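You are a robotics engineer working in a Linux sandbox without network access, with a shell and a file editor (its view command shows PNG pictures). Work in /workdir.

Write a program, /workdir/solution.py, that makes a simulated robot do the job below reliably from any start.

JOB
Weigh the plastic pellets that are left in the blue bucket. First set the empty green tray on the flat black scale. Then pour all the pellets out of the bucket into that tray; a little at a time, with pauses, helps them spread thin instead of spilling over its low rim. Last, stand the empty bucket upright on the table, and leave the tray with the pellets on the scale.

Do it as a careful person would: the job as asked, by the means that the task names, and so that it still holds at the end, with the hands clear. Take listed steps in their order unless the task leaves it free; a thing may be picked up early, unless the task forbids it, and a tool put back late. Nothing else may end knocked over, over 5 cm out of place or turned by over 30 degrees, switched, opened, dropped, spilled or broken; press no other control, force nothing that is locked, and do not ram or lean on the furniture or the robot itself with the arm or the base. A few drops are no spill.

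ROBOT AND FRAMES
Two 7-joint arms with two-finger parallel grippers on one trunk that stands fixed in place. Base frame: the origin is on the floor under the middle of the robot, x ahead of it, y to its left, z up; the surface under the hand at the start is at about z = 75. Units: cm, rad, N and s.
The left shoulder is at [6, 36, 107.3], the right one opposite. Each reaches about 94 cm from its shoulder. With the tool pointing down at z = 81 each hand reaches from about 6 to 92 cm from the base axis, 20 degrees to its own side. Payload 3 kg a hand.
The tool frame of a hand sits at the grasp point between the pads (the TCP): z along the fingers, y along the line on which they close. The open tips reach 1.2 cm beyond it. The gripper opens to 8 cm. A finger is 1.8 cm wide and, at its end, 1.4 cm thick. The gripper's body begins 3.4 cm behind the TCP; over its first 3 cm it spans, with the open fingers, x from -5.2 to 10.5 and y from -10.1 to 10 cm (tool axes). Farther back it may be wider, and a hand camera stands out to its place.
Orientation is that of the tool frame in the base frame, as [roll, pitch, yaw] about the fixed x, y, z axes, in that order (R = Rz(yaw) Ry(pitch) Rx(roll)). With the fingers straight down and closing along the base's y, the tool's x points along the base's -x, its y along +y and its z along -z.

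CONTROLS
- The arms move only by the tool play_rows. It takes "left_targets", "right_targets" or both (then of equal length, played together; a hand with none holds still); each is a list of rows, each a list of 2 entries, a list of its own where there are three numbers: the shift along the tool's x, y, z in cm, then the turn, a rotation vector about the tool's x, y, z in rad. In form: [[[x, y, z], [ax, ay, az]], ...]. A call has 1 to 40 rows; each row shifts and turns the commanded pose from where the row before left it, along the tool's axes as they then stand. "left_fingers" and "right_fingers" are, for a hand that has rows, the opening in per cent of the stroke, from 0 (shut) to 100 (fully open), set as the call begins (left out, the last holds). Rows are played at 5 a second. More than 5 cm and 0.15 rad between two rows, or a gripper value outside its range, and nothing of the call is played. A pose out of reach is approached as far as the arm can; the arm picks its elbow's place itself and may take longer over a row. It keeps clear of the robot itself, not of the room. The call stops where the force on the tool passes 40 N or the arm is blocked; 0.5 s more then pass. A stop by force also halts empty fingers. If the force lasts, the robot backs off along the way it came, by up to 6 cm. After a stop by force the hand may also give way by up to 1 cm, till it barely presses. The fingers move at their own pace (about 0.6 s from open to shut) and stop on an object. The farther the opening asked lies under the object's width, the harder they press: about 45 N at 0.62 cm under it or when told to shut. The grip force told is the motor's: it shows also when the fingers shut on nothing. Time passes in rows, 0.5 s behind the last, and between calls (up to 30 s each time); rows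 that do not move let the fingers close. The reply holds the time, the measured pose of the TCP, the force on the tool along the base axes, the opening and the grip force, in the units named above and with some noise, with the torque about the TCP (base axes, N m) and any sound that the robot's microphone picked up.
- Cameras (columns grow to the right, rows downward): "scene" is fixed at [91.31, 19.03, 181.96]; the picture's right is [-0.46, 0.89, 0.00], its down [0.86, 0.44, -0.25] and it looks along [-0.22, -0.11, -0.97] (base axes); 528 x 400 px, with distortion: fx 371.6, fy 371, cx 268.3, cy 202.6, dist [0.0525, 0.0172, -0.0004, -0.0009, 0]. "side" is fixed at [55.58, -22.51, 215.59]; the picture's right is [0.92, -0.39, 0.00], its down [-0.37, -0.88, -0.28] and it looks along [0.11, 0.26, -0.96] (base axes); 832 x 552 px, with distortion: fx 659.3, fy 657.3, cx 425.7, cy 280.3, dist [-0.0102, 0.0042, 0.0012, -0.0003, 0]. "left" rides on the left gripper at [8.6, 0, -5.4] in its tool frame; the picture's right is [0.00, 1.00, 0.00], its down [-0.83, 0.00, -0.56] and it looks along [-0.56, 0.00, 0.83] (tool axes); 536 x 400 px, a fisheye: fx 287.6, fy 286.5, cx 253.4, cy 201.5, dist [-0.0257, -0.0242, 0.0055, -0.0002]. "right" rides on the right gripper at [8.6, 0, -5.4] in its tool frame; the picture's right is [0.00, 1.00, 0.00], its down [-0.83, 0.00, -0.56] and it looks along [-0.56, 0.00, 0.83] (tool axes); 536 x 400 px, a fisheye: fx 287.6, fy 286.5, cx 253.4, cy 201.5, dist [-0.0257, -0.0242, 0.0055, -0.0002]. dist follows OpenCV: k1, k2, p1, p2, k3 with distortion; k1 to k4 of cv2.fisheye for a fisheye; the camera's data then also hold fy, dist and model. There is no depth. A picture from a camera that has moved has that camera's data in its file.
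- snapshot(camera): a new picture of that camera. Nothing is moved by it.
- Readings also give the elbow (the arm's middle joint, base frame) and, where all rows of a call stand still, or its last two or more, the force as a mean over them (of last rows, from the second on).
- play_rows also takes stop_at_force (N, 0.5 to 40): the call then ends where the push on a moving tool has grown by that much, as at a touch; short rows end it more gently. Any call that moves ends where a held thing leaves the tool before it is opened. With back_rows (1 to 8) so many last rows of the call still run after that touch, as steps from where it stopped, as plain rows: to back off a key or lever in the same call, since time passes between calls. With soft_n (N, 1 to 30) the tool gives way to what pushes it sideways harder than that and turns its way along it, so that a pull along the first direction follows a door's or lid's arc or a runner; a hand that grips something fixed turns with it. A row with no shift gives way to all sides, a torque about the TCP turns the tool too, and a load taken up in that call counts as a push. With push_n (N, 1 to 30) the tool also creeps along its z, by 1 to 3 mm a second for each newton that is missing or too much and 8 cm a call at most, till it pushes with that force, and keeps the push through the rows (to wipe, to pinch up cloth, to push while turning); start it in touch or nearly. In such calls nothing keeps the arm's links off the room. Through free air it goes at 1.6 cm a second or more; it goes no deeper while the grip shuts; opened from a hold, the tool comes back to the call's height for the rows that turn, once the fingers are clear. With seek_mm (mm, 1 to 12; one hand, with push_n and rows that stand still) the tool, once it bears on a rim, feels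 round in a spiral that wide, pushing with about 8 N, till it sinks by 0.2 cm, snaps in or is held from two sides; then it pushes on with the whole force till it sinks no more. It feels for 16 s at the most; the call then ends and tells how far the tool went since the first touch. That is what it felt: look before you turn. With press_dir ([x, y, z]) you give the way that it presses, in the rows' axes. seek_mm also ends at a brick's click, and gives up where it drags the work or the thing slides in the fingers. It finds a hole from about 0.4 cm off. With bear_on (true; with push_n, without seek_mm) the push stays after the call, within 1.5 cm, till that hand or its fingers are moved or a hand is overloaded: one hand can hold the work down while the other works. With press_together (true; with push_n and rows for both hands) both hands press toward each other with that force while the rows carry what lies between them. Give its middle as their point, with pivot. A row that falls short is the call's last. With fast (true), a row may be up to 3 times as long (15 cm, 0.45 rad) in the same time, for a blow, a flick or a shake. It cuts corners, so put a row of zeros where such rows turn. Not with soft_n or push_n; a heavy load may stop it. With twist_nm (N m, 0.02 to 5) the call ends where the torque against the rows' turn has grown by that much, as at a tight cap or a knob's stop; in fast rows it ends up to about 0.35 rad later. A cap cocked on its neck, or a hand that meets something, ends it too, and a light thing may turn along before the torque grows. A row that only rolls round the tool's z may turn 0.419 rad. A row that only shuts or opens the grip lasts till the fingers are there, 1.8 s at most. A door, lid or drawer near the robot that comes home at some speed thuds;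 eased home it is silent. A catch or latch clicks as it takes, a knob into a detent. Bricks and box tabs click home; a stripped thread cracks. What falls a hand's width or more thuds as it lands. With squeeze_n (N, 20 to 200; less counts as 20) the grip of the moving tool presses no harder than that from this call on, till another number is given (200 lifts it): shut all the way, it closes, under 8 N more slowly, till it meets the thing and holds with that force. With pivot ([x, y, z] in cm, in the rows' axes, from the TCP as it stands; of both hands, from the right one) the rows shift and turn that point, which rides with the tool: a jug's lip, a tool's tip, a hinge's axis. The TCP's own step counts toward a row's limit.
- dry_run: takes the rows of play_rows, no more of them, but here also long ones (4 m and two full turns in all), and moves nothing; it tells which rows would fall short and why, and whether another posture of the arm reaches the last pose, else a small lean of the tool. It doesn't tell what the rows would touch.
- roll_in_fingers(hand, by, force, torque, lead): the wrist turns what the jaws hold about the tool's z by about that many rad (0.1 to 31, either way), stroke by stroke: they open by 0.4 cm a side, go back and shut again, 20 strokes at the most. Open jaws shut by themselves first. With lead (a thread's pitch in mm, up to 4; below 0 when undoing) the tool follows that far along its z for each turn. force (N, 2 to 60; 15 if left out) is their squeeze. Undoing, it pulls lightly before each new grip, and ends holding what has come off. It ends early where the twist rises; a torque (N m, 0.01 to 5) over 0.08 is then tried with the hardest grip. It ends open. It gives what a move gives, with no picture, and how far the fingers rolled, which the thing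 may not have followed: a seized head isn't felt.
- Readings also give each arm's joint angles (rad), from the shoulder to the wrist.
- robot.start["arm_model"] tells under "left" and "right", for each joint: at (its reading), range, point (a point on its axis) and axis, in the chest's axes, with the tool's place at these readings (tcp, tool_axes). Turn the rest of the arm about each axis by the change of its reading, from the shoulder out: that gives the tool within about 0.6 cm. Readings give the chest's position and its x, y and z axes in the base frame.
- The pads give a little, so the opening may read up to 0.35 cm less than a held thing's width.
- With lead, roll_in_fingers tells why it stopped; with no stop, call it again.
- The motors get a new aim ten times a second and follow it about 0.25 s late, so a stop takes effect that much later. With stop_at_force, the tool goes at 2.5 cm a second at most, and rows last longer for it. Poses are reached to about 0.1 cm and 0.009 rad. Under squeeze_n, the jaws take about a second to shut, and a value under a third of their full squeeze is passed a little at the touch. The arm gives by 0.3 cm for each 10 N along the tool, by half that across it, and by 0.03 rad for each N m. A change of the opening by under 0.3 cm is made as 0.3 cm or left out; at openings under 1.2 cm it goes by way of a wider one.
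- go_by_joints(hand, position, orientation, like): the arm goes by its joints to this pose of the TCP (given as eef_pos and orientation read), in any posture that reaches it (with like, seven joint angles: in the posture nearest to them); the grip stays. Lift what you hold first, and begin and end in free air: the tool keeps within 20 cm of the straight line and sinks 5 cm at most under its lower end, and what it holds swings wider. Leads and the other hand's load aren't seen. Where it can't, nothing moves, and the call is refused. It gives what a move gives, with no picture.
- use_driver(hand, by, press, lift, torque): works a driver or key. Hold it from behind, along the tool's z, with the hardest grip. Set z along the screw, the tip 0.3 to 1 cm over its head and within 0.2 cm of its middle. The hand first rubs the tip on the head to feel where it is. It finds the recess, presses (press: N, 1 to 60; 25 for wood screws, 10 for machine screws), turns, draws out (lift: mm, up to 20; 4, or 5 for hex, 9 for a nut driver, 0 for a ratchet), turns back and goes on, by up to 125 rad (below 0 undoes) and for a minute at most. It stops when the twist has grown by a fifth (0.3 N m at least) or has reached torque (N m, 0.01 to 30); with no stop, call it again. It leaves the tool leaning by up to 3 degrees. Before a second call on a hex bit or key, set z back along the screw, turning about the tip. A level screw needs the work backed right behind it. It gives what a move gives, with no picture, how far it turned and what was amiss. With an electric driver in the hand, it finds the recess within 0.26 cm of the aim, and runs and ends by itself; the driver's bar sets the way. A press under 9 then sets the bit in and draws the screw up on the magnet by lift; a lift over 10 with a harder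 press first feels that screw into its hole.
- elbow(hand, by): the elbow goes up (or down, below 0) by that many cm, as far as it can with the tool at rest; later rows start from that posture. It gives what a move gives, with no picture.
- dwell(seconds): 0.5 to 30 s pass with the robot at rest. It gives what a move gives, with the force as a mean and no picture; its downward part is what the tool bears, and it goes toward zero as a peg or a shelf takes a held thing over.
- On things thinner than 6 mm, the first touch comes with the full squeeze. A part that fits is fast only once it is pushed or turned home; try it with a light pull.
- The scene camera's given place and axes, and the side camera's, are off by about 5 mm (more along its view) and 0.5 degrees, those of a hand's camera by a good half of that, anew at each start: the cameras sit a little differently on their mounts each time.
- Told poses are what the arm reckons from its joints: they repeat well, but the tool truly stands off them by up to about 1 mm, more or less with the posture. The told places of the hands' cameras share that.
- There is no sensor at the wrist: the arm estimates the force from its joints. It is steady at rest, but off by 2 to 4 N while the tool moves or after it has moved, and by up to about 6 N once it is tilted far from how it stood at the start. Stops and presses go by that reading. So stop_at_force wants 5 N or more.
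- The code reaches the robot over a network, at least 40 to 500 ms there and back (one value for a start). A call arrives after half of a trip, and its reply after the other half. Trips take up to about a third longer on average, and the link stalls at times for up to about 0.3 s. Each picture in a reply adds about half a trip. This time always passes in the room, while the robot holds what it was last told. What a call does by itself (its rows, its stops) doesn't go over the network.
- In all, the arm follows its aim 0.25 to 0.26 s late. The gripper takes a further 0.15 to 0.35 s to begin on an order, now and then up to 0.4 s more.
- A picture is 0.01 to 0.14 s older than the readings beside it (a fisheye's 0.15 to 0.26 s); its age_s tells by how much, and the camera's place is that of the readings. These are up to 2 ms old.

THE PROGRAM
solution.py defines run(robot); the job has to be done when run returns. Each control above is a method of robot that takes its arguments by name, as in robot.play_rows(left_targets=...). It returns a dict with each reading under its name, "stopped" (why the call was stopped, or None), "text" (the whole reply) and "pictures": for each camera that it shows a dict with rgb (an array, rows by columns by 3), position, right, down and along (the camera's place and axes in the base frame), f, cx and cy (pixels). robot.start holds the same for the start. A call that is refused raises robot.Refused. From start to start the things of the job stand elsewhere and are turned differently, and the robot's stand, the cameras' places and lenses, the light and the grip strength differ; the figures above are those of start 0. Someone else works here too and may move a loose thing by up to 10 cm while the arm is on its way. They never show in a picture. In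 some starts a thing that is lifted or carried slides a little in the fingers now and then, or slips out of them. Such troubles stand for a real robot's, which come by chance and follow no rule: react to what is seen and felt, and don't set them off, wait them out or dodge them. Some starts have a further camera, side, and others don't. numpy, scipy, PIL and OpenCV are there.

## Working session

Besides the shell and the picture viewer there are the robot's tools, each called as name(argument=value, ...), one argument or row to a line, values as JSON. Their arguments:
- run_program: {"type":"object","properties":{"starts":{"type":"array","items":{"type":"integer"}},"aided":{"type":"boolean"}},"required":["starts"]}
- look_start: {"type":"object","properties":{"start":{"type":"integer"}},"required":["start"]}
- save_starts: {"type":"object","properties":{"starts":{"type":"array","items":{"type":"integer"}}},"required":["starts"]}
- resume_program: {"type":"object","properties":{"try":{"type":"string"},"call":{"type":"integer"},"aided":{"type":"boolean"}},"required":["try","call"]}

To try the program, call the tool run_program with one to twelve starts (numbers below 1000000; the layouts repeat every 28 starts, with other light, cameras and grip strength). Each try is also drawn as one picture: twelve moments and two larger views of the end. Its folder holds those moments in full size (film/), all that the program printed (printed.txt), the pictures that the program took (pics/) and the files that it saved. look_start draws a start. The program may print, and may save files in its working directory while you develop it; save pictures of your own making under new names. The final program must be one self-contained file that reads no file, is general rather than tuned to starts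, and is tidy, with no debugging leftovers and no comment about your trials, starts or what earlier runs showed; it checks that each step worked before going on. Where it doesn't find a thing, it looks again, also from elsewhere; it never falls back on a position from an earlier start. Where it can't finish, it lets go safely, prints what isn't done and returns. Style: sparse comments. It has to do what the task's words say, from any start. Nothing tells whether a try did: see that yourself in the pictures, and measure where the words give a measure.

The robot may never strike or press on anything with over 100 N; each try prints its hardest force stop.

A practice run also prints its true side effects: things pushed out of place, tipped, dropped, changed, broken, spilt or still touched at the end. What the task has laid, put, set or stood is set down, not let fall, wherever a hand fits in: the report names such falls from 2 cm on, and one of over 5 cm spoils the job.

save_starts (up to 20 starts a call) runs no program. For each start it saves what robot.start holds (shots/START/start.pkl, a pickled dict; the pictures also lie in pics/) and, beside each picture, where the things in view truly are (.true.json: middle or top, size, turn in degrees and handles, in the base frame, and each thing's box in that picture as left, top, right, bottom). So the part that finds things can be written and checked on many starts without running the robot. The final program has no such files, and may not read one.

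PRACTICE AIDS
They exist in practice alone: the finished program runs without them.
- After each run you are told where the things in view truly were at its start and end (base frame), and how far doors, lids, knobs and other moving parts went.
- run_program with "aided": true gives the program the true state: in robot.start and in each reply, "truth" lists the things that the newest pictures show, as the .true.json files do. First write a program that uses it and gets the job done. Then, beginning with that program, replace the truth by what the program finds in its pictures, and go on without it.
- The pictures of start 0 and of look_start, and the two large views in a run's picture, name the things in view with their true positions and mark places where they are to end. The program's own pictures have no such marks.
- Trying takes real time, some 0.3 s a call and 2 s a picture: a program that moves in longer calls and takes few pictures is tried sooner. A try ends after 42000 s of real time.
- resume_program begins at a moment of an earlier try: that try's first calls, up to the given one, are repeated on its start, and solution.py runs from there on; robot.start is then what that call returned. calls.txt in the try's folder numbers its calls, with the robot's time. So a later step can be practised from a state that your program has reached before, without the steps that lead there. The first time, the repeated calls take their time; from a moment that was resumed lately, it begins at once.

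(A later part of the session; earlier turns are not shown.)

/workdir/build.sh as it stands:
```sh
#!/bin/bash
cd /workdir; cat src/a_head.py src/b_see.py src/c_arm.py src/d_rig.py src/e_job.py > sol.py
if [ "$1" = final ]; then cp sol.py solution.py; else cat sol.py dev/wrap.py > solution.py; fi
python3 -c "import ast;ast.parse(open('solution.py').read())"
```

View /workdir/v/a.png

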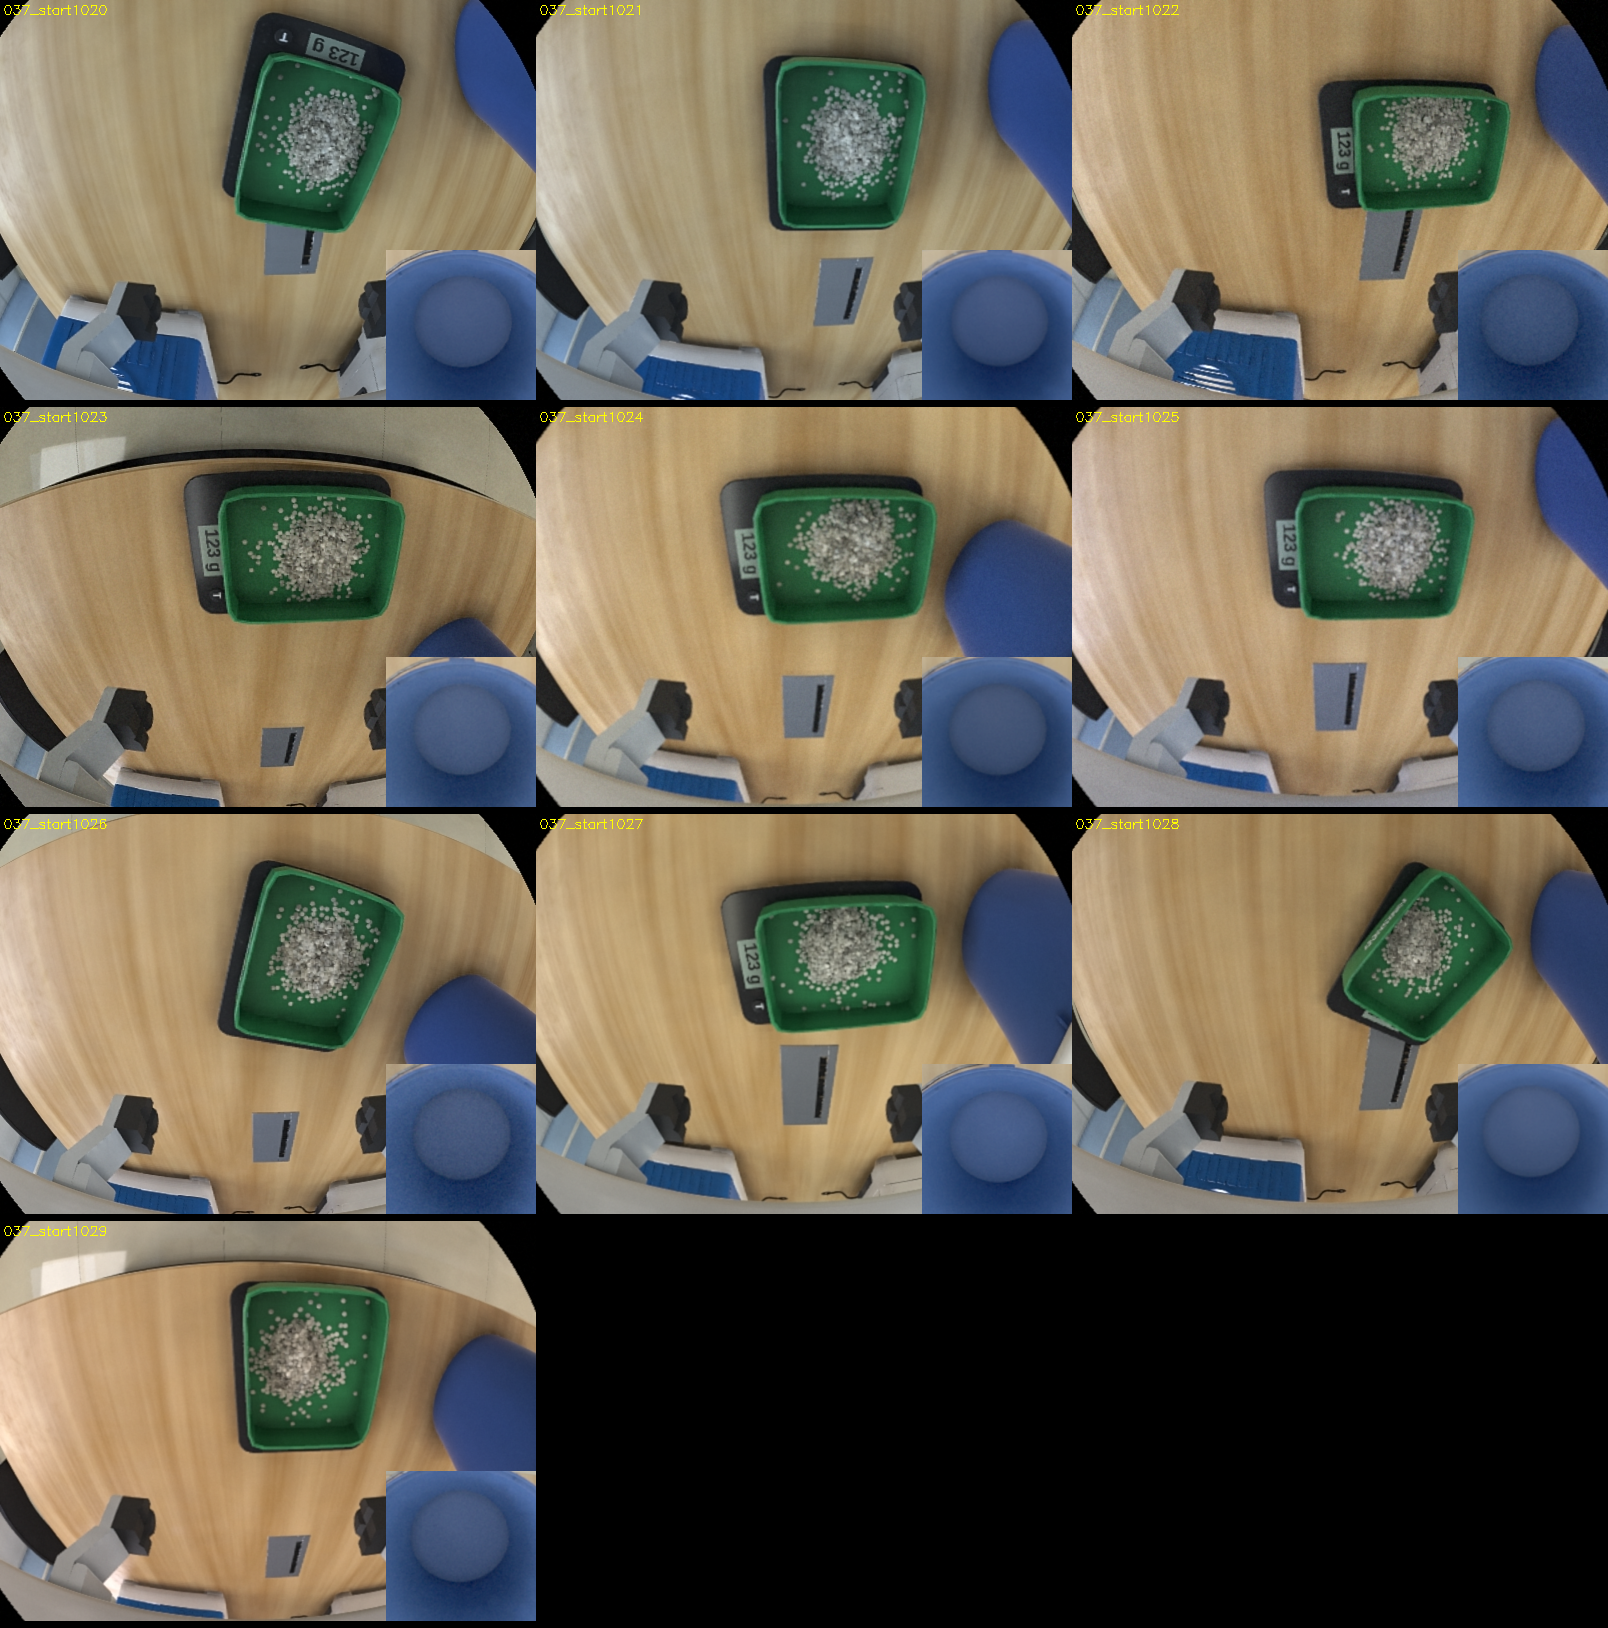

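```bash
cd /workdir && ./build.sh final && wc solution.py && python3 -m pyflakes solution.py; sed -n 1,420p solution.py
```

```text
 1047  6345 52338 solution.py
"""Set the green tray on the scale, pour the bucket's pellets into it, stand the bucket back.

Lengths are in cm, angles in rad, poses are 4 x 4 matrices in the robot's base frame.
"""
import itertools

import cv2
import numpy as np
from numpy.linalg import inv, norm
from scipy.optimize import least_squares
from scipy.spatial import ConvexHull
from scipy.spatial.transform import Rotation

DEG = np.pi / 180
TABLE = 75.0
SCALE_HEIGHT, TRAY_HEIGHT, BUCKET_HEIGHT = 1.8, 4.0, 26.3
FOOT_RADIUS, RIM_RADIUS, BAIL_RADIUS, SPOUT_RADIUS = 10.2, 14.0, 14.6, 15.0
WOOD_TINT = np.array([1.19, 1.0, 0.73])


class Trouble(Exception):
    """A step did not work out."""


# ---------------------------------------------------------------- geometry

def shift(x=0.0, y=0.0, z=0.0):
    pose = np.eye(4)
    pose[:3, 3] = x, y, z
    return pose


def turn(x=0.0, y=0.0, z=0.0):
    pose = np.eye(4)
    pose[:3, :3] = Rotation.from_rotvec([x, y, z]).as_matrix()
    return pose


def apply(pose, points):
    return np.asarray(points, float) @ pose[:3, :3].T + pose[:3, 3]


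def yaw_of(pose):
    return np.arctan2(pose[1, 0], pose[0, 0])


def wrap(angle):
    return (angle + np.pi) % (2 * np.pi) - np.pi


def rotvec(a, b):
    return Rotation.from_matrix(a[:3, :3].T @ b[:3, :3]).as_rotvec()


def apart(a, b):
    return norm(a[:3, 3] - b[:3, 3]), norm(rotvec(a, b))


def near(a, b, distance, angle):
    gap, twist = apart(a, b)
    return gap < distance and twist < angle


def at_height(pose, z):
    return shift(z=z - pose[2, 3]) @ pose


def between(a, b, share):
    return shift(*(b[:3, 3] - a[:3, 3]) * share) @ a @ turn(*rotvec(a, b) * share)


def swing(a, b, long_way=False, count=10):
    """Poses from a to b, turning about the vertical the short or the long way round."""
    _, _, z, w = Rotation.from_matrix(b[:3, :3] @ a[:3, :3].T).as_quat()
    angle = wrap(2 * np.arctan2(z, w))
    if long_way:
        angle -= np.copysign(2 * np.pi, angle)

    def spun(pose, by):
        return shift(*pose[:3, 3]) @ turn(z=by) @ shift(*-pose[:3, 3]) @ pose

    b = spun(b, -angle)
    return [spun(between(a, b, share), angle * share) for share in np.linspace(0, 1, count + 1)[1:]]


DOWN = turn(y=np.pi)


# ---------------------------------------------------------------- seeing

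class View:
    """A picture with its camera model and colour masks."""

    def __init__(self, picture, gains=1):
        self.eye = np.array(picture["position"], float)
        self.axes = np.array([picture["right"], picture["down"], picture["along"]], float)
        self.lens = np.array([[picture["f"], 0, picture["cx"]],
                              [0, picture.get("fy", picture["f"]), picture["cy"]], [0, 0, 1]], float)
        self.fisheye = picture.get("model") == "fisheye"
        self.dist = np.array(picture.get("dist", np.zeros(5)), float)
        self.rgb = cv2.GaussianBlur(np.float32(np.minimum(picture["rgb"] * np.float32(gains), 255)), (0, 0), 0.7)
        red, green, blue = self.rgb.transpose(2, 0, 1) + 6
        self.wood = (red > 1.28 * blue) & (red > 1.05 * green)
        light = 140.0
        if self.wood.sum() > 500:
            light = np.median(green[self.wood])
            self.wood &= blue < 1.26 * red * np.median((blue / red)[self.wood])
        self.masks = {"green": (green > 1.22 * red) & (green > 1.12 * blue),
                      "blue": (blue > 1.3 * green) & (blue > 1.22 * red)}
        self.masks["black"] = ((red < 1.17 * blue) & (green < 0.8 * light)
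                               & (blue < 1.42 * green) & ~self.masks["green"])

    def pixels(self, points):
        """Where the points show, and whether they lie within the picture."""
        local = (np.reshape(points, (-1, 3)) - self.eye) @ self.axes.T
        ahead = local[:, 2] > (0.5 if self.fisheye else 0.6) * norm(local, axis=1)
        local[~ahead] = 0, 0, 1
        x, y = (local[:, :2] / local[:, 2:]).T
        r2, k = x * x + y * y + 1e-12, self.dist
        if self.fisheye:
            angle = np.arctan(np.sqrt(r2))
            gain = angle * np.polyval([*k[3::-1], 1], angle ** 2) / np.sqrt(r2)
            x, y = x * gain, y * gain
        else:
            gain = np.polyval([k[4], k[1], k[0], 1], r2) + 2 * (k[2] * y + k[3] * x)
            x, y = x * gain + k[3] * r2, y * gain + k[2] * r2
        spots = np.c_[x, y] * np.diag(self.lens)[:2] + self.lens[:2, 2]
        size = np.array(self.rgb.shape[1::-1]) - 1
        return np.clip(spots, 0, size), ahead & np.all((spots >= 0) & (spots <= size), 1)

    def sample(self, image, points):
        spots, inside = self.pixels(points)
        columns, rows = np.rint(spots).astype(int).T
        return image[rows, columns], inside

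    def rays(self, spots):
        undistort = cv2.fisheye.undistortPoints if self.fisheye else cv2.undistortPoints
        flat = undistort(np.array(spots, float).reshape(-1, 1, 2), self.lens, self.dist).reshape(-1, 2)
        rays = np.c_[flat, np.ones(len(flat))] @ self.axes
        return rays / norm(rays, axis=1, keepdims=True)

    def patch(self, colour, points):
        """The filled areas of a colour that cover a fair share of the points."""
        mask = cv2.morphologyEx(self.masks[colour].astype(np.uint8), cv2.MORPH_OPEN, np.ones((3, 3), np.uint8))
        count, labels = cv2.connectedComponents(mask)
        hit, inside = self.sample(labels, points)
        votes = np.bincount(hit[inside], minlength=count)
        votes[0] = 0
        mask = (votes > 0.03 * inside.sum())[labels].astype(np.uint8)
        outlines, _ = cv2.findContours(mask, cv2.RETR_EXTERNAL, cv2.CHAIN_APPROX_NONE)
        return cv2.drawContours(mask, outlines, -1, 1, -1)

    def border(self, mask, on_wood, most=220):
        """Rays through the border of a mask, each moved onto the strongest change of colour."""
        outlines, _ = cv2.findContours(mask, cv2.RETR_EXTERNAL, cv2.CHAIN_APPROX_NONE)
        if not outlines:
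            return np.zeros((0, 3))
        spots = np.vstack(outlines)[:, 0].astype(float)
        along = np.vstack([np.roll(line, -3, 0) - np.roll(line, 3, 0) for line in outlines])[:, 0]
        keep = np.all((spots > 4) & (spots < np.array(mask.shape[::-1]) - 5), 1) & along.any(1)
        if self.fisheye:
            keep &= norm(spots - self.lens[:2, 2], axis=1) < 0.95 * self.lens[0, 0]
        if on_wood:
            by_wood = cv2.dilate(self.wood.astype(np.uint8), np.ones((7, 7), np.uint8)) > 0
            keep &= by_wood[tuple(spots.astype(int).T[::-1])]
        keep = np.flatnonzero(keep)[::1 + keep.sum() // most]
        if len(keep) < 20:
            return np.zeros((0, 3))
        outward = along[keep, ::-1] * [-1, 1] / norm(along[keep], axis=1, keepdims=True)
        steps = np.arange(-2, 4.1, 0.5)
        probe = (spots[keep, None] + steps[:, None] * outward[:, None]).astype(np.float32)
        change = norm(np.diff(cv2.remap(self.rgb, probe, None, cv2.INTER_LINEAR), axis=1), axis=2) ** 3 + 1e-6
        offset = change @ (steps[:-1] + 0.25) / change.sum(1)
        return self.rays(spots[keep] + offset[:, None] * outward)


def colour_gains(view):
    """Gains for red, green and blue that take a strong cast off a camera, judged by the table's wood."""
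    colours, inside = view.sample(view.rgb + 6, list(itertools.product(range(45, 95), range(-40, 45), [TABLE])))
    wood = colours[inside & (colours[:, 0] > 1.2 * colours[:, 2])]
    tint = np.median(wood / wood[:, 1:2], 0) if len(wood) > 100 else WOOD_TINT
    return np.clip(tint, WOOD_TINT - 0.03, WOOD_TINT + 0.03) / tint


class Hull:
    """A convex piece of a thing."""

    def __init__(self, corners):
        hull = ConvexHull(corners)
        self.corners, self.planes = corners, hull.equations
        self.edges = np.array([(face, other, *np.delete(hull.simplices[face], k))
                               for face, others in enumerate(hull.neighbors)
                               for k, other in enumerate(others) if face < other])

    def outside(self, eye, rays):
        """The angle by which each ray passes the piece; below 0 where it hits."""
        front = self.planes @ [*eye, 1] > 0
        ends = self.corners[self.edges[front[self.edges[:, 0]] != front[self.edges[:, 1]], 2:]] - eye
        if not len(ends):
            return -np.ones(len(rays))
        normals = np.cross(ends[:, 0], ends[:, 1])
        normals *= (np.sign(normals @ (eye - self.corners.mean(0))) / (norm(normals, axis=1) + 1e-12))[:, None]
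        return (rays @ normals.T).max(1)


class Shape:
    """A thing as convex pieces, in a frame at the middle of its foot."""

    def __init__(self, name, colour, yaws, *pieces):
        self.name, self.colour, self.yaws = name, colour, yaws
        self.hulls = [Hull(np.vstack(piece)) for piece in pieces]
        self.corners = np.vstack([hull.corners for hull in self.hulls])
        self.height = self.corners[:, 2].max()
        middle = np.array([0, 0, self.height / 2])
        self.core = np.vstack([middle + share * (self.hulls[0].corners - middle) for share in (0.3, 0.55, 0.7, 0.85)])

    def outside(self, pose, eye, rays):
        eye, rays = (eye - pose[:3, 3]) @ pose[:3, :3], rays @ pose[:3, :3]
        return np.min([hull.outside(eye, rays) for hull in self.hulls], 0)


def ring(radius, z, count=48, x=0.0, y=0.0):
    angles = np.arange(count) * 2 * np.pi / count
    return np.c_[x + radius * np.cos(angles), y + radius * np.sin(angles), np.full(count, z)]


def slab(length, width, height, radius, foot=0.0):
    return [ring(radius, z, 12, x * (length / 2 - radius), y * (width / 2 - radius))
            for x, y, z in itertools.product((-1, 1), (-1, 1), (foot, height))]


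# The scale's display lies toward its +x, the bucket's spout toward its +y and its bail opposite.
SCALE = Shape("scale", "black", np.arange(4) * np.pi / 4, slab(21.9, 16.9, SCALE_HEIGHT - 0.15, 1.9, 0.4))
TRAY = Shape("tray", "green", np.arange(4) * np.pi / 4, slab(17.7, 13.75, TRAY_HEIGHT, 1.9))
BUCKET = Shape("bucket", "blue", np.arange(18) * np.pi / 9,
               [ring(FOOT_RADIUS, 0), ring(13.1, 24.5)],
               [ring(radius, z, y=y) for z in (25.0, BUCKET_HEIGHT - 0.1)
                for radius, y in ((RIM_RADIUS, 0), (2.5, SPOUT_RADIUS - 2.5))])


def search(shape, views, around=None):
    """The place on the table, near a given pose, that the views agree on best for a thing; or None."""
    xs, ys = np.arange(15, 118.0), np.arange(-75, 76.0)
    grid = np.stack(np.meshgrid(xs, ys, [0.0], indexing="ij"), -1).reshape(-1, 3)
    radius = np.hypot(*np.mgrid[-20:21, -20:21])

    def mean(image, z, inner, outer):
        values, inside = view.sample(image, grid + [0, 0, TABLE + z])
        kernel = ((radius >= inner) & (radius <= outer)).astype(np.float32)
        return cv2.filter2D((values * inside).astype(np.float32).reshape(len(xs), -1), -1, kernel / kernel.sum())

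    score = 0
    for view in views:
        mask = view.masks[shape.colour]
        for z in (0, shape.height):
            level = shape.corners[np.abs(shape.corners[:, 2] - z) < 0.5, :2]
            inner, outer = np.abs(level).max(0).min(), norm(level, axis=1).max()
            score = score + (mean(mask - 1.0 * view.wood, z, 0, inner) - mean(mask, z, outer + 1, outer + 5)) / 2
    if around is not None:
        score = score * (norm(grid[:, :2] - around[:2, 3], axis=1) < 16).reshape(score.shape)
    score = score[10:-15, 10:-10]
    row, column = np.unravel_index(score.argmax(), score.shape)
    return shift(xs[row + 10], ys[column + 10], TABLE) if score.max() > 0.25 else None


def fit(shape, pose, borders, slack, pivot=(0, 0, 0), widths=(6, 1.2)):
    """Moves a pose within about its slack (three shifts, three turns) till its outline meets the borders.

    Each view may turn a little, as its camera's mount is not known exactly.
    """
    free, slack = np.flatnonzero(slack), np.array(slack)

    def placed(values):
        change = np.zeros(6)
        change[free] = values[:len(free)] * slack[free]
        return pose @ shift(*(change[:3] + pivot)) @ turn(*change[3:]) @ shift(*-np.array(pivot))

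    def misses(values):
        guess = placed(values)
        for (view, rays), error in zip(borders, values[len(free):].reshape(-1, 3)):
            error = error * (1 if view.fisheye else 2)
            eye = view.eye + 0.3 * error[2] * view.axes[2]
            yield shape.outside(guess, eye, rays + 0.005 * error[:2] @ view.axes[:2]) * view.lens[0, 0]

    def residuals(values, width):
        return np.concatenate([values] + [0.7 * np.sign(miss) * np.sqrt(np.log1p((miss / width) ** 2))
                                          for miss in misses(values)])

    values = np.zeros(len(free) + 3 * len(borders))
    for width in widths:
        result = least_squares(residuals, values, args=(width,), max_nfev=20, ftol=1e-3, x_scale="jac")
        values = result.x
    return placed(values), result.cost, [np.abs(miss) < 2.5 for miss in misses(values)]


def borders_of(shape, pose, views):
    core = apply(pose, shape.core)
    borders = [(view, view.border(view.patch(shape.colour, core), shape is SCALE)) for view in views]
    return [(view, rays) for view, rays in borders if len(rays)]


def coverage(shape, pose, borders, met):
    """The best share of the way round a thing on which one view's border meets its outline."""
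    best, core = 0.0, apply(pose, shape.core)
    for (view, rays), good in zip(borders, met):
        bare, inside = view.sample(view.wood & (view.patch(shape.colour, core) == 0), core)
        if np.sum(bare & inside) < 0.1 * inside.sum():
            across = np.linalg.svd([apply(pose, [0, 0, shape.height / 2]) - view.eye])[2][1:]
            angles = np.arctan2(*(across @ rays[good].T))
            best = max(best, np.mean(np.histogram(angles, 24, (-np.pi, np.pi))[0] > 1))
    return best


def locate(shape, views, guess, any_yaw=True):
    """The pose of a standing thing near a guess, and how well its outline was seen (0 to 1)."""
    borders = borders_of(shape, guess, views)
    if not borders:
        return guess, 0.0
    slack = (10, 10, 0, 0, 0, 1)
    if any_yaw:
        guess = fit(shape, guess, borders, slack, widths=(8,))[0]
        guess = min((fit(shape, guess @ turn(z=yaw), borders, slack, widths=(3,)) for yaw in shape.yaws),
                    key=lambda result: result[1])[0]
    pose, _, met = fit(shape, guess, borders, slack, widths=(1.2,) if any_yaw else (6, 1.2))
    return pose, coverage(shape, pose, borders, met)


def mismatch(shape, pose, view):
    """The share of a close view that shows table where a thing should be, or the thing where it should not."""
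    spots = np.argwhere(np.ones(view.wood.shape)[::8, ::8])[:, ::-1] * 8
    spots = spots[norm(spots - view.lens[:2, 2], axis=1) < 0.9 * view.lens[0, 0]]
    angle, index = shape.outside(pose, view.eye, view.rays(spots)), tuple(spots.T[::-1])
    shown = view.patch(shape.colour, apply(pose, shape.core))[index] > 0
    return np.mean(np.where(shown, angle > 0.08, (angle < -0.08) & view.wood[index]))


def scale_gone(pose, views):
    """Whether bare table shows where the scale stood."""
    steps = np.linspace(-1, 1, 14)
    for view in views:
        length, width = SCALE.corners.max(0)[:2] - 0.8 - 0.018 * norm(view.eye - pose[:3, 3])
        top = apply(pose, [(x * length, y * width, 1.2) for x in steps for y in steps])
        bare, inside = view.sample(view.wood & (view.patch("green", top) == 0) & (view.patch("blue", top) == 0), top)
        if np.mean(bare & inside) > 0.06:
            return True
    return False


def display_ahead(pose, views):
    """The scale's pose, turned so that the end with the bright display is its +x."""
    spots = np.array([(x, y, SCALE_HEIGHT) for x in (7.8, 8.6, 9.4) for y in np.linspace(-2.6, 2.6, 9)])

    def shine(guess):
        total = 0.0
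        for view in views:
            colour, inside = view.sample(view.rgb, apply(guess, spots))
            around = [np.median(view.sample(view.rgb, apply(guess, spots * [1, 0.3, 1] + [0, y, 0]))[0])
                      for y in (-6, 6)]
            total += np.mean(inside & (colour[:, 1] > colour[:, 0]) & (colour[:, 0] > 1.4 * max(around)))
        return total

    return max((pose, pose @ turn(z=np.pi)), key=shine)


def pellets_in_bucket(pose, view):
    """About how many pellets show as bright specks on the bucket's floor and on the ledge in its spout."""
    def zone(points):
        outline = cv2.convexHull(np.rint(view.pixels(apply(pose, points))[0]).astype(np.int32))
        return cv2.fillConvexPoly(np.zeros(view.wood.shape, np.uint8), outline, 1) > 0

    shade = cv2.GaussianBlur(view.rgb[..., :2].mean(2), (0, 0), 0.7)
    contrast = shade - cv2.medianBlur(np.rint(shade).astype(np.uint8), 11)
    specks = (contrast > 9) & (contrast == cv2.dilate(contrast, np.ones((5, 5), np.uint8)))
    ledge = zone(np.vstack([ring(13.6, 25.6)[9:16], ring(12.2, 23.0)[9:16]])) & ~view.masks["blue"]
    return int(np.sum(specks & (ledge | zone(ring(FOOT_RADIUS + 1, 0.5)))))


def pellets_in_tray(pose, views):
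    """The share of the tray's floor that pellets cover, in the view that is least hidden."""
    floor = apply(pose, [(x, y, 0.5) for x in np.linspace(-6, 6, 25) for y in np.linspace(-5, 5, 21)])
    shares = []
    for view in views:
        green, inside = view.sample(view.masks["green"], floor)
        if inside.all():
            shares.append(1 - green.mean())
    return min(shares, default=0.0)


# ---------------------------------------------------------------- arm model

class Arm:
    """Kinematics of one arm, for many postures at a time."""

    LINKS = 8  # the balls that cover the arm itself; the others cover the gripper

    def __init__(self, start, hand):
        model = start["arm_model"][hand]
        axes, origin = np.array(start["chest axes"]).T, np.array(start["chest position"])
        self.rest = np.array(model["at"])
        self.low, self.high = np.array(model["range"]).T
        self.points = np.array(model["point"] + [model["tcp"]]) @ axes.T + origin
        self.axes = np.array(model["axis"]) @ axes.T
        self.tool = axes @ np.array(model["tool_axes"]).T
        self.inward = -1 if hand == "left" else 1

    def forward(self, joints):
        turned = np.tile(np.eye(3), (len(joints), 1, 1))
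        points, axes = [np.tile(self.points[0], (len(joints), 1))], []
        for i, axis in enumerate(self.axes):
            axes.append(turned @ axis)
            turned = turned @ Rotation.from_rotvec(np.outer(joints[:, i] - self.rest[i], axis)).as_matrix()
            points.append(points[-1] + turned @ (self.points[i + 1] - self.points[i]))
        return turned @ self.tool, np.stack(points, 1), np.stack(axes, 1)

    def solve(self, joints, goals, rounds=5):
        """Joints near the given ones that reach the goals, and by how far they miss."""
        lever = 30.0
        for _ in range(rounds):
            tool, points, axes = self.forward(joints)
            twist = Rotation.from_matrix(goals[:, :3, :3] @ tool.transpose(0, 2, 1)).as_rotvec()
python3.13: No module named pyflakes
```

```bash
cd /workdir && sed -n 420,760p solution.py
```

```text
            twist = Rotation.from_matrix(goals[:, :3, :3] @ tool.transpose(0, 2, 1)).as_rotvec()
            error = np.hstack([goals[:, :3, 3] - points[:, 7], lever * twist])
            moves = np.concatenate([np.cross(axes, points[:, 7:] - points[:, :7]), lever * axes], 2)
            for _ in range(2):
                gram = moves.transpose(0, 2, 1) @ moves + np.eye(6)
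                step = (moves @ np.linalg.solve(gram, error[..., None]))[..., 0]
                moves[(joints <= self.low) & (step < 0) | (joints >= self.high) & (step > 0)] = 0
            step /= np.maximum(1, np.abs(step).max(1, keepdims=True) / 0.3)
            joints = np.clip(joints + step, self.low, self.high)
        return joints, norm(error, axis=1)

    def slack(self, joints):
        """How far the joints are from their stops and the elbow from being stretched."""
        stops = np.minimum(joints - self.low, self.high - joints).min(1)
        return np.minimum(stops, joints[:, 3] - 0.55)

    def balls(self, joints):
        """Centres and radii of balls that cover the arm from the elbow to the gripper's body."""
        tool, points, axes = self.forward(joints)
        elbow, wrist, tcp = points[:, 3], points[:, 4], points[:, 7]
        fore = axes[:, 4] * np.sign(np.sum(axes[:, 4] * (elbow - wrist), 1, keepdims=True))
        balls = [(elbow, 8), (wrist + 30 * fore, 6.5), (wrist + 22 * fore, 6), (wrist, 5.5),
                 (wrist + 7 * self.inward * axes[:, 5], 6), (wrist + 7 * self.inward * axes[:, 5] + 12 * fore, 5)]
        for place, radius in [((0, 0, -24.2), 5.2), ((0, 0, -15), 5), ((0, 7.5, -7), 3), ((0, -7.5, -7), 3),
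                              ((8.6, 0, -6), 2.5)]:
            balls.append((tcp + tool @ place, radius))
        return np.stack([centre for centre, _ in balls], 1), np.array([radius for _, radius in balls])

    def follow(self, joints, paths):
        """Joints along each path of tool poses, and its least slack (below 0: out of reach)."""
        paths = np.asarray(paths)
        joints = np.broadcast_to(joints, (len(paths), 7))
        trace, slack = [], np.full(len(paths), np.inf)
        for goals in paths.transpose(1, 0, 2, 3):
            joints, miss = self.solve(joints, goals)
            slack = np.minimum(slack, np.where(miss > 0.3, -0.1 * miss, self.slack(joints)))
            trace.append(joints)
        return np.stack(trace, 1), slack


def bucket_gap(buckets, centres, radii):
    """Gap between balls (..., n, 3) and the bucket with its bail, at poses (..., 4, 4)."""
    local = (centres - buckets[..., None, :3, 3]) @ buckets[..., :3, :3]
    z = local[..., 2]
    radial = norm(local[..., :2], axis=-1) - np.interp(z, [0, 14, 22], [FOOT_RADIUS, 12, BAIL_RADIUS + 1])
    return (np.hypot(np.maximum(radial, 0), np.maximum(np.abs(z - 13.25) - 13.25, 0)) - radii).min(-1)


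def scale_gap(scale, points):
    """Level distance of points from the scale."""
    return norm(np.maximum(np.abs(apply(inv(scale), points)[..., :2]) - SCALE.corners.max(0)[:2], 0), axis=-1)


class Rig:
    """Moves the hands to poses in the base frame and takes pictures."""

    def __init__(self, robot):
        self.robot, self.reading = robot, robot.start
        self.arms = {hand: Arm(robot.start, hand) for hand in ("left", "right")}
        self.aim = {hand: self.pose(hand) for hand in self.arms}
        self.fixed = [name for name in robot.start["pictures"] if name not in self.arms]
        self.gains = {name: colour_gains(View(picture)) for name, picture in robot.start["pictures"].items()}
        self.views = {name: View(picture, self.gains[name]) for name, picture in robot.start["pictures"].items()}

    def pose(self, hand):
        pose = shift(*self.reading[hand + "_eef_pos"])
        pose[:3, :3] = Rotation.from_euler("xyz", self.reading[hand + "_orientation"]).as_matrix()
        return pose

    def joints(self, hand):
        return np.array(self.reading[hand + "_joint angles"])

    def width(self, hand):
        return self.reading[hand + "_gripper_width"]

    def wait(self, seconds):
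        self.reading, self.views = self.robot.dwell(seconds=seconds), {}

    def look(self, *cameras):
        if not self.views:
            self.wait(0.5)
        for name in cameras:
            if name not in self.views:
                self.views[name] = View(self.robot.snapshot(camera=name)["pictures"][name], self.gains[name])
        return [self.views[name] for name in cameras]

    def play(self, hand, poses, fingers=None, **options):
        """Plays one row for each pose and tells whether the hand got to the last."""
        rows = [[apply(inv(a), b[:3, 3]).tolist(), rotvec(a, b).tolist()]
                for a, b in zip([self.aim[hand], *poses], poses)]
        if fingers is not None:
            options[hand + "_fingers"] = fingers
        self.reading, self.views = self.robot.play_rows(**{hand + "_targets": rows}, **options), {}
        arrived = not self.reading["stopped"] and near(self.pose(hand), poses[-1], 0.8, 0.07)
        self.aim[hand] = poses[-1] if arrived else self.pose(hand)
        return arrived

    def move(self, hand, way, step=4.0, spin=0.13, **options):
        """Goes through the poses at an even pace (cm and rad a row), easing in and out."""
        way = [self.aim[hand], *way]
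        marks = np.cumsum([0] + [max(np.divide(apart(a, b), (step, spin))) + 1e-6 for a, b in zip(way, way[1:])])
        stops = np.linspace(0, marks[-1], int(marks[-1] // 37) + 2)
        for begin, end in zip(stops, stops[1:]):
            pace = np.convolve(np.ones(int(end - begin) + 1), np.ones(3))
            places = np.interp(begin + (end - begin) * np.cumsum(pace) / pace.sum(), marks, np.arange(len(way)))
            legs = np.minimum(places.astype(int), len(way) - 2)
            if not self.play(hand, [between(way[i], way[i + 1], at - i) for i, at in zip(legs, places)], **options):
                return False
        return True

    def fingers(self, hand, opening):
        for _ in range(3):  # a force stop halts the fingers
            if self.play(hand, [self.aim[hand]], fingers=opening):
                break
        self.wait(0.5)
        return self.width(hand)

    def rate(self, hand, paths, bucket=None, count=None):
        """A margin for each path, above 0 where it is in reach and clear; and the balls along it.

        Only the first count balls are kept off the bucket, for a hand that holds it.
        """
        trace, margin = self.arms[hand].follow(self.joints(hand), paths)
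        centres, radii = self.arms[hand].balls(trace.reshape(-1, 7))
        centres = centres.reshape(*trace.shape[:2], -1, 3)
        links = slice(Arm.LINKS)
        margin = np.minimum(margin, 0.1 * ((centres[..., links, 2] - radii[links]).min((1, 2)) - TABLE - 1))
        if bucket is not None:
            gaps = bucket_gap(np.asarray(bucket), centres[..., :count, :], radii[:count])
            margin = np.minimum(margin, 0.1 * (gaps.min(1) - 1))
        return margin, centres, radii

    def route(self, hand, goals, bucket):
        """A way through free air to the first of the goals that is well in reach, or None."""
        here, high = self.aim[hand], TABLE + BUCKET_HEIGHT + 7
        paths, costs = [], []
        for (rank, goal), long_way, over in itertools.product(enumerate(goals), (False, True), (False, True)):
            z = max(here[2, 3], goal[2, 3], over * high)
            first = at_height(here, z if over else max(here[2, 3], min(z, high)))
            paths.append([first, *swing(first, at_height(goal, z if over else goal[2, 3]), long_way, 14), goal])
            costs.append(0.1 * rank / len(goals) + 0.05 * long_way + 0.03 * over)
        margin = self.rate(hand, paths, bucket)[0]
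        best = np.argmax(np.minimum(margin, 0.2) - costs - (margin < 0))
        return paths[best] if margin[best] > -0.05 else None

    def travel(self, hand, goals, bucket=None, fingers=None):
        """Takes an empty hand to one of the goals, by way of its first posture if need be."""
        for _ in range(2):
            way = self.route(hand, goals, bucket)
            if way and self.move(hand, way, fingers=fingers):
                return
            self.move(hand, [at_height(self.aim[hand], max(self.aim[hand][2, 3], TABLE + BUCKET_HEIGHT + 14))])
            self.unwind(hand)
        raise Trouble(f"the {hand} hand found no way to its goal")

    def unwind(self, hand):
        """Brings an empty hand back to its first posture, high over the table."""
        arm = self.arms[hand]
        self.reading = self.robot.go_by_joints(hand=hand, position=[55, -28 * arm.inward, 120],
                                               orientation=[np.pi, 0, np.pi], like=arm.rest.tolist())
        self.aim[hand], self.views = self.pose(hand), {}


# ---------------------------------------------------------------- plans

TRAY_ON_SCALE = shift(-1.8, 0, SCALE_HEIGHT)  # leaves the display and the tare button free
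TRAY_TOP = TABLE + SCALE_HEIGHT + TRAY_HEIGHT
WALL_LEAN = turn(x=7 * DEG) @ DOWN
POUR_GRIP = turn(z=-20 * DEG) @ shift(-1.25, -12.8, 23.2) @ WALL_LEAN  # the outer finger keeps the bail from swinging
LIP = np.array([0, 14.3, BUCKET_HEIGHT])
LEVEL_TILT, FLOW_TILTS, LAST_TILT = 86 * DEG, np.arange(100, 118.1, 1.5) * DEG, 137 * DEG
LIFT = 3.0
OPEN = 75
EMPTY, WALL = 0.08, 0.66  # between these widths the fingers hold a plain wall
CAMERA = shift(8.7, 0, -5.4) @ turn(y=-0.596) @ turn(z=np.pi / 2)


def plan_tray(rig, tray, scale, bucket):
    """The way to a wall of the tray, the grip on it, and where the tray is to stand."""
    here = rig.aim["right"]
    for offsets, leans, quarters in (((0,), (0,), (0, 2)), ((0, -2.5, 2.5), (0, -8, 11, 20), range(4))):
        plans, paths, costs = [], [], []
        for wall, offset, flip, lean in itertools.product(range(4), offsets, (0, 1), leans):
            grip = (turn(z=wall * np.pi / 2) @ shift(offset, -(6.85, 8.8)[wall % 2], 2.0 + 0.03 * abs(lean))
                    @ turn(z=flip * np.pi) @ DOWN @ turn(y=lean * DEG))
            over = shift(z=9) @ tray @ grip
            ways = [swing(here, over, long_way) for long_way in (False, True)]
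            for quarter in quarters:
                goal = scale @ TRAY_ON_SCALE @ turn(z=quarter * np.pi / 2)
                rest = [tray @ grip, *swing(tray @ grip, goal @ grip, count=8), shift(z=9) @ goal @ grip]
                for long_way, way in enumerate(ways):
                    plans.append((way, grip, goal))
                    paths.append(way + rest)
                    costs.append(0.02 * (apart(here, over)[1] + apart(tray, goal)[1] + wall % 2 + long_way)
                                 + 0.004 * abs(offset) + 0.002 * abs(lean) + 0.15 * (quarter % 2))
        margin = rig.rate("right", paths, bucket)[0]
        best = np.argmax(np.minimum(margin, 0.45) - costs - (margin < 0))
        if margin[best] > 0.3:
            break
    if margin[best] < -0.04:
        raise Trouble("the tray can't be brought onto the scale")
    return plans[best]


def pouring_pose(tray, yaw, tilt, gap=1.5):
    """The bucket tilted with its lip over the tray, short of the middle by what the pellets fly."""
    ahead = np.interp(tilt / DEG, [86, 100, 120, 135], [3, -4, -4, -1.5])
    return shift(*tray[:2, 3], TRAY_TOP + gap) @ turn(z=yaw) @ shift(y=ahead) @ turn(x=-tilt) @ shift(*-LIP)


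def carrying_poses(stand, tray, yaw, pull):
    """The bucket's way from its stand to lying level over the tray, bent toward the robot by pull."""
    end = pouring_pose(tray, yaw, LEVEL_TILT)
    poses = []
    for share in np.linspace(0, 1, 13):
        bend = pull * np.sin(np.pi * share) * np.array([-0.9, 0.4, 0])
        lip = (1 - share) * apply(stand, LIP) + share * apply(end, LIP) + bend
        heading = (1 - share) * yaw_of(stand) + share * yaw
        pose = shift(*lip) @ turn(z=heading) @ turn(x=-LEVEL_TILT * share) @ shift(*-LIP)
        poses.append(shift(z=TRAY_TOP + 6 - 2 * share - apply(pose, BUCKET.corners)[:, 2].min()) @ pose)
    return poses


def stands_near(bucket, scale):
    """Places for the bucket: where it is, and farther onto the table where the scale leaves room."""
    x, y = bucket[:2, 3]
    places = [(x, y)] + [(x + step, y + side) for step in (4, 9, 14) if x + step < 66
                         for side in (0, 5 * np.sign(35 - y))]
    return [shift(*place, TABLE) for i, place in enumerate(places)
            if i == 0 or scale_gap(scale, [*place, TABLE]) > FOOT_RADIUS + 6]


def plan_pour(rig, bucket, tray, scale):
    """The way to the bucket, its next stand, the heading and bend of the pour, and the room it takes."""
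    here, over = rig.aim["left"], bucket @ POUR_GRIP @ shift(z=-9.5)
    ways = [swing(here, over, long_way) for long_way in (False, True)]
    plans, paths, buckets, costs = [], [], [], []
    for stand, yaw, pull in itertools.product(stands_near(bucket, scale), np.arange(-22.5, 61, 7.5) * DEG, (0, 8, 16)):
        poses = [bucket, *swing(bucket, shift(z=LIFT) @ stand), *carrying_poses(stand, tray, yaw, pull)]
        poses += [pouring_pose(tray, yaw, tilt) for tilt in (*FLOW_TILTS[::4], 128 * DEG, LAST_TILT)]
        sags = [6 * DEG * np.clip(np.arccos(np.clip(pose[2, 2], -1, 1)) / LAST_TILT, 0, 1) ** 2 for pose in poses]
        held = [pose @ POUR_GRIP @ turn(x=sag) for pose, sag in zip(poses, sags)]
        for way, long_way in itertools.product(ways, (False, True)[:1 + (abs(yaw_of(bucket)) > 2)]):
            first = swing(bucket, shift(z=LIFT) @ stand, long_way)
            plans.append((way, stand, long_way, yaw, pull))
            paths.append(way + held[:1] + [pose @ POUR_GRIP for pose in first] + held[11:])
            buckets.append([bucket] * 11 + first + poses[11:])
            costs.append(0.01 * apart(bucket, stand)[0] + 0.003 * pull + 0.1 * abs(yaw))
    margin, centres, radii = rig.rate("left", paths, buckets, Arm.LINKS)
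    late = rig.arms["left"].follow(rig.joints("left"), paths)[0][:, 21:]
    late = rig.arms["left"].slack(late.reshape(-1, 7)).reshape(len(paths), -1).min(1)
    best = np.argmax(np.minimum(margin, 0.25) + np.minimum(late, 0.6) - costs - 9 * (margin < 0.03))
    if margin[best] < 0.03:
        return None
    return plans[best], (np.array(buckets[best]), centres[best], radii)


def plan_turn(rig, bucket, scale):
    """The way to some place on the rim, the grip there, and a stand from which the bucket can be poured."""
    here = rig.aim["left"]
    grips = [POUR_GRIP] + [turn(z=angle * DEG) @ shift(0, -12.8, 23.2) @ WALL_LEAN for angle in (120, 140, 220, 240)]
    plans, paths, buckets, costs = [], [], [], []
    for (rank, grip), flip, long_way in itertools.product(enumerate(grips), (0, 1), (False, True)):
        grip = grip @ turn(z=flip * np.pi)
        way = swing(here, bucket @ grip @ shift(z=-9.5), long_way)
        for stand, share in itertools.product(stands_near(bucket, scale), (0, 0.3, 0.6)):
            stand = stand @ turn(z=share * yaw_of(bucket))
            poses = [bucket, *swing(bucket, stand)]
            plans.append((way, grip, stand))
            paths.append(way + [pose @ grip for pose in poses] + [stand @ grip @ shift(z=-9.5)])
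            buckets.append([bucket] * 10 + poses + [stand])
            costs.append(0.1 * (rank > 0) + 0.1 * abs(yaw_of(stand)) + 0.004 * abs(stand[0, 3] - 58))
    margin = rig.rate("left", paths, buckets, Arm.LINKS)[0]
    best = np.argmax(np.minimum(margin, 0.3) - costs - (margin < 0))
    if margin[best] < 0 or near(bucket, plans[best][2], 3, 0.3):
        raise Trouble("the bucket can't be brought over the tray")
    return plans[best]


def watching_poses(tray, yaw, room):
    """Poses from which the right hand sees the pour from the side, clear of the room that it takes."""
    buckets, centres, radii = room
    body = np.array([(0, 0, -2), (0, 7, -6), (0, -7, -6), (7, 0, -6), (0, 0, -14), (0, 0, -24), (9, 0, -21)])
    target = pouring_pose(tray, yaw, FLOW_TILTS[0]) @ [0, 0, 20, 1]
    rated = []
    for distance, side, z in itertools.product((30, 36, 42, 48), (0, 15, 30, 45, 60), (92, 97, 104, 112, 120)):
        camera = (shift(*target[:2], z) @ turn(z=yaw + side * DEG) @ shift(x=-distance) @ turn(z=-side * DEG / 3)
                  @ turn(y=np.pi / 2 + np.arctan2(z - 90, distance)) @ turn(z=np.pi / 2))
        pose = camera @ inv(CAMERA)
        points = apply(pose, body)
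        gap = min(bucket_gap(buckets, points, 6).min(),
                  (norm(centres[..., None, :] - points, axis=-1) - radii[:, None]).min() - 9)
        if gap > 3 and points[:, 0].min() > 12:
            rated.append((abs(distance - 42) + 0.2 * side + abs(97 - z) / 3 - 2 * min(gap, 7), pose))
    return [pose for _, pose in sorted(rated, key=lambda item: item[0])] + [shift(35, -48, 112) @ turn(z=0.8) @ DOWN]


# ---------------------------------------------------------------- the job

class Job:
    def __init__(self, robot):
        self.rig = Rig(robot)
        self.poses = {}
        self.grip = self.first_grip = self.tray_look = None
        self.poured = False
        self.fallen = set()
        self.done = dict.fromkeys(["tray on the scale", "all pellets in the tray", "empty bucket stood up"], False)

    def update(self, shape, views):
        """Follows a thing from where it was, or else finds it anew; tells whether it was seen."""
        known = self.poses.get(shape)
        pose, seen = (None, 0) if known is None else locate(shape, views, known, any_yaw=False)
        if seen < 0.5 or not near(pose, known, 2.5, 0.2):
            guess = search(shape, views, known)
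            pose, seen = (None, 0) if guess is None else locate(shape, views, guess)
            if seen < 0.6:
                return False
        if shape is TRAY:
            z = TABLE + SCALE_HEIGHT * (scale_gap(self.poses[SCALE], pose[:3, 3]) == 0)
            if abs(z - pose[2, 3]) > 0.1:
                pose = locate(TRAY, views, at_height(pose, z), any_yaw=False)[0]
        if shape is SCALE and known is None:
            pose = display_ahead(pose, views)
        elif shape is SCALE and not near(pose, known, np.inf, np.pi / 2):
            pose = pose @ turn(z=np.pi)
        self.poses[shape] = pose
        return True

    def survey(self):
        """Finds all three things, moving the hands to other viewpoints where one is hidden."""
        rig, missing = self.rig, [SCALE, TRAY, BUCKET]
        for count, place in enumerate((None, (45, 42), (62, 18), (40, 18), (66, 40))):
            if place:
                for hand, side in (("right", -1), ("left", 1)):
                    rig.travel(hand, [shift(place[0], side * place[1], 120) @ DOWN], fingers=100)
            if count == 3:
                self.poses.pop(missing[0], None)
            views = rig.look("left", "right", *rig.fixed)
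            if missing[0] is SCALE and SCALE in self.poses and not scale_gone(self.poses[SCALE], views):
                missing.pop(0)
            while missing and self.update(missing[0], views):
```

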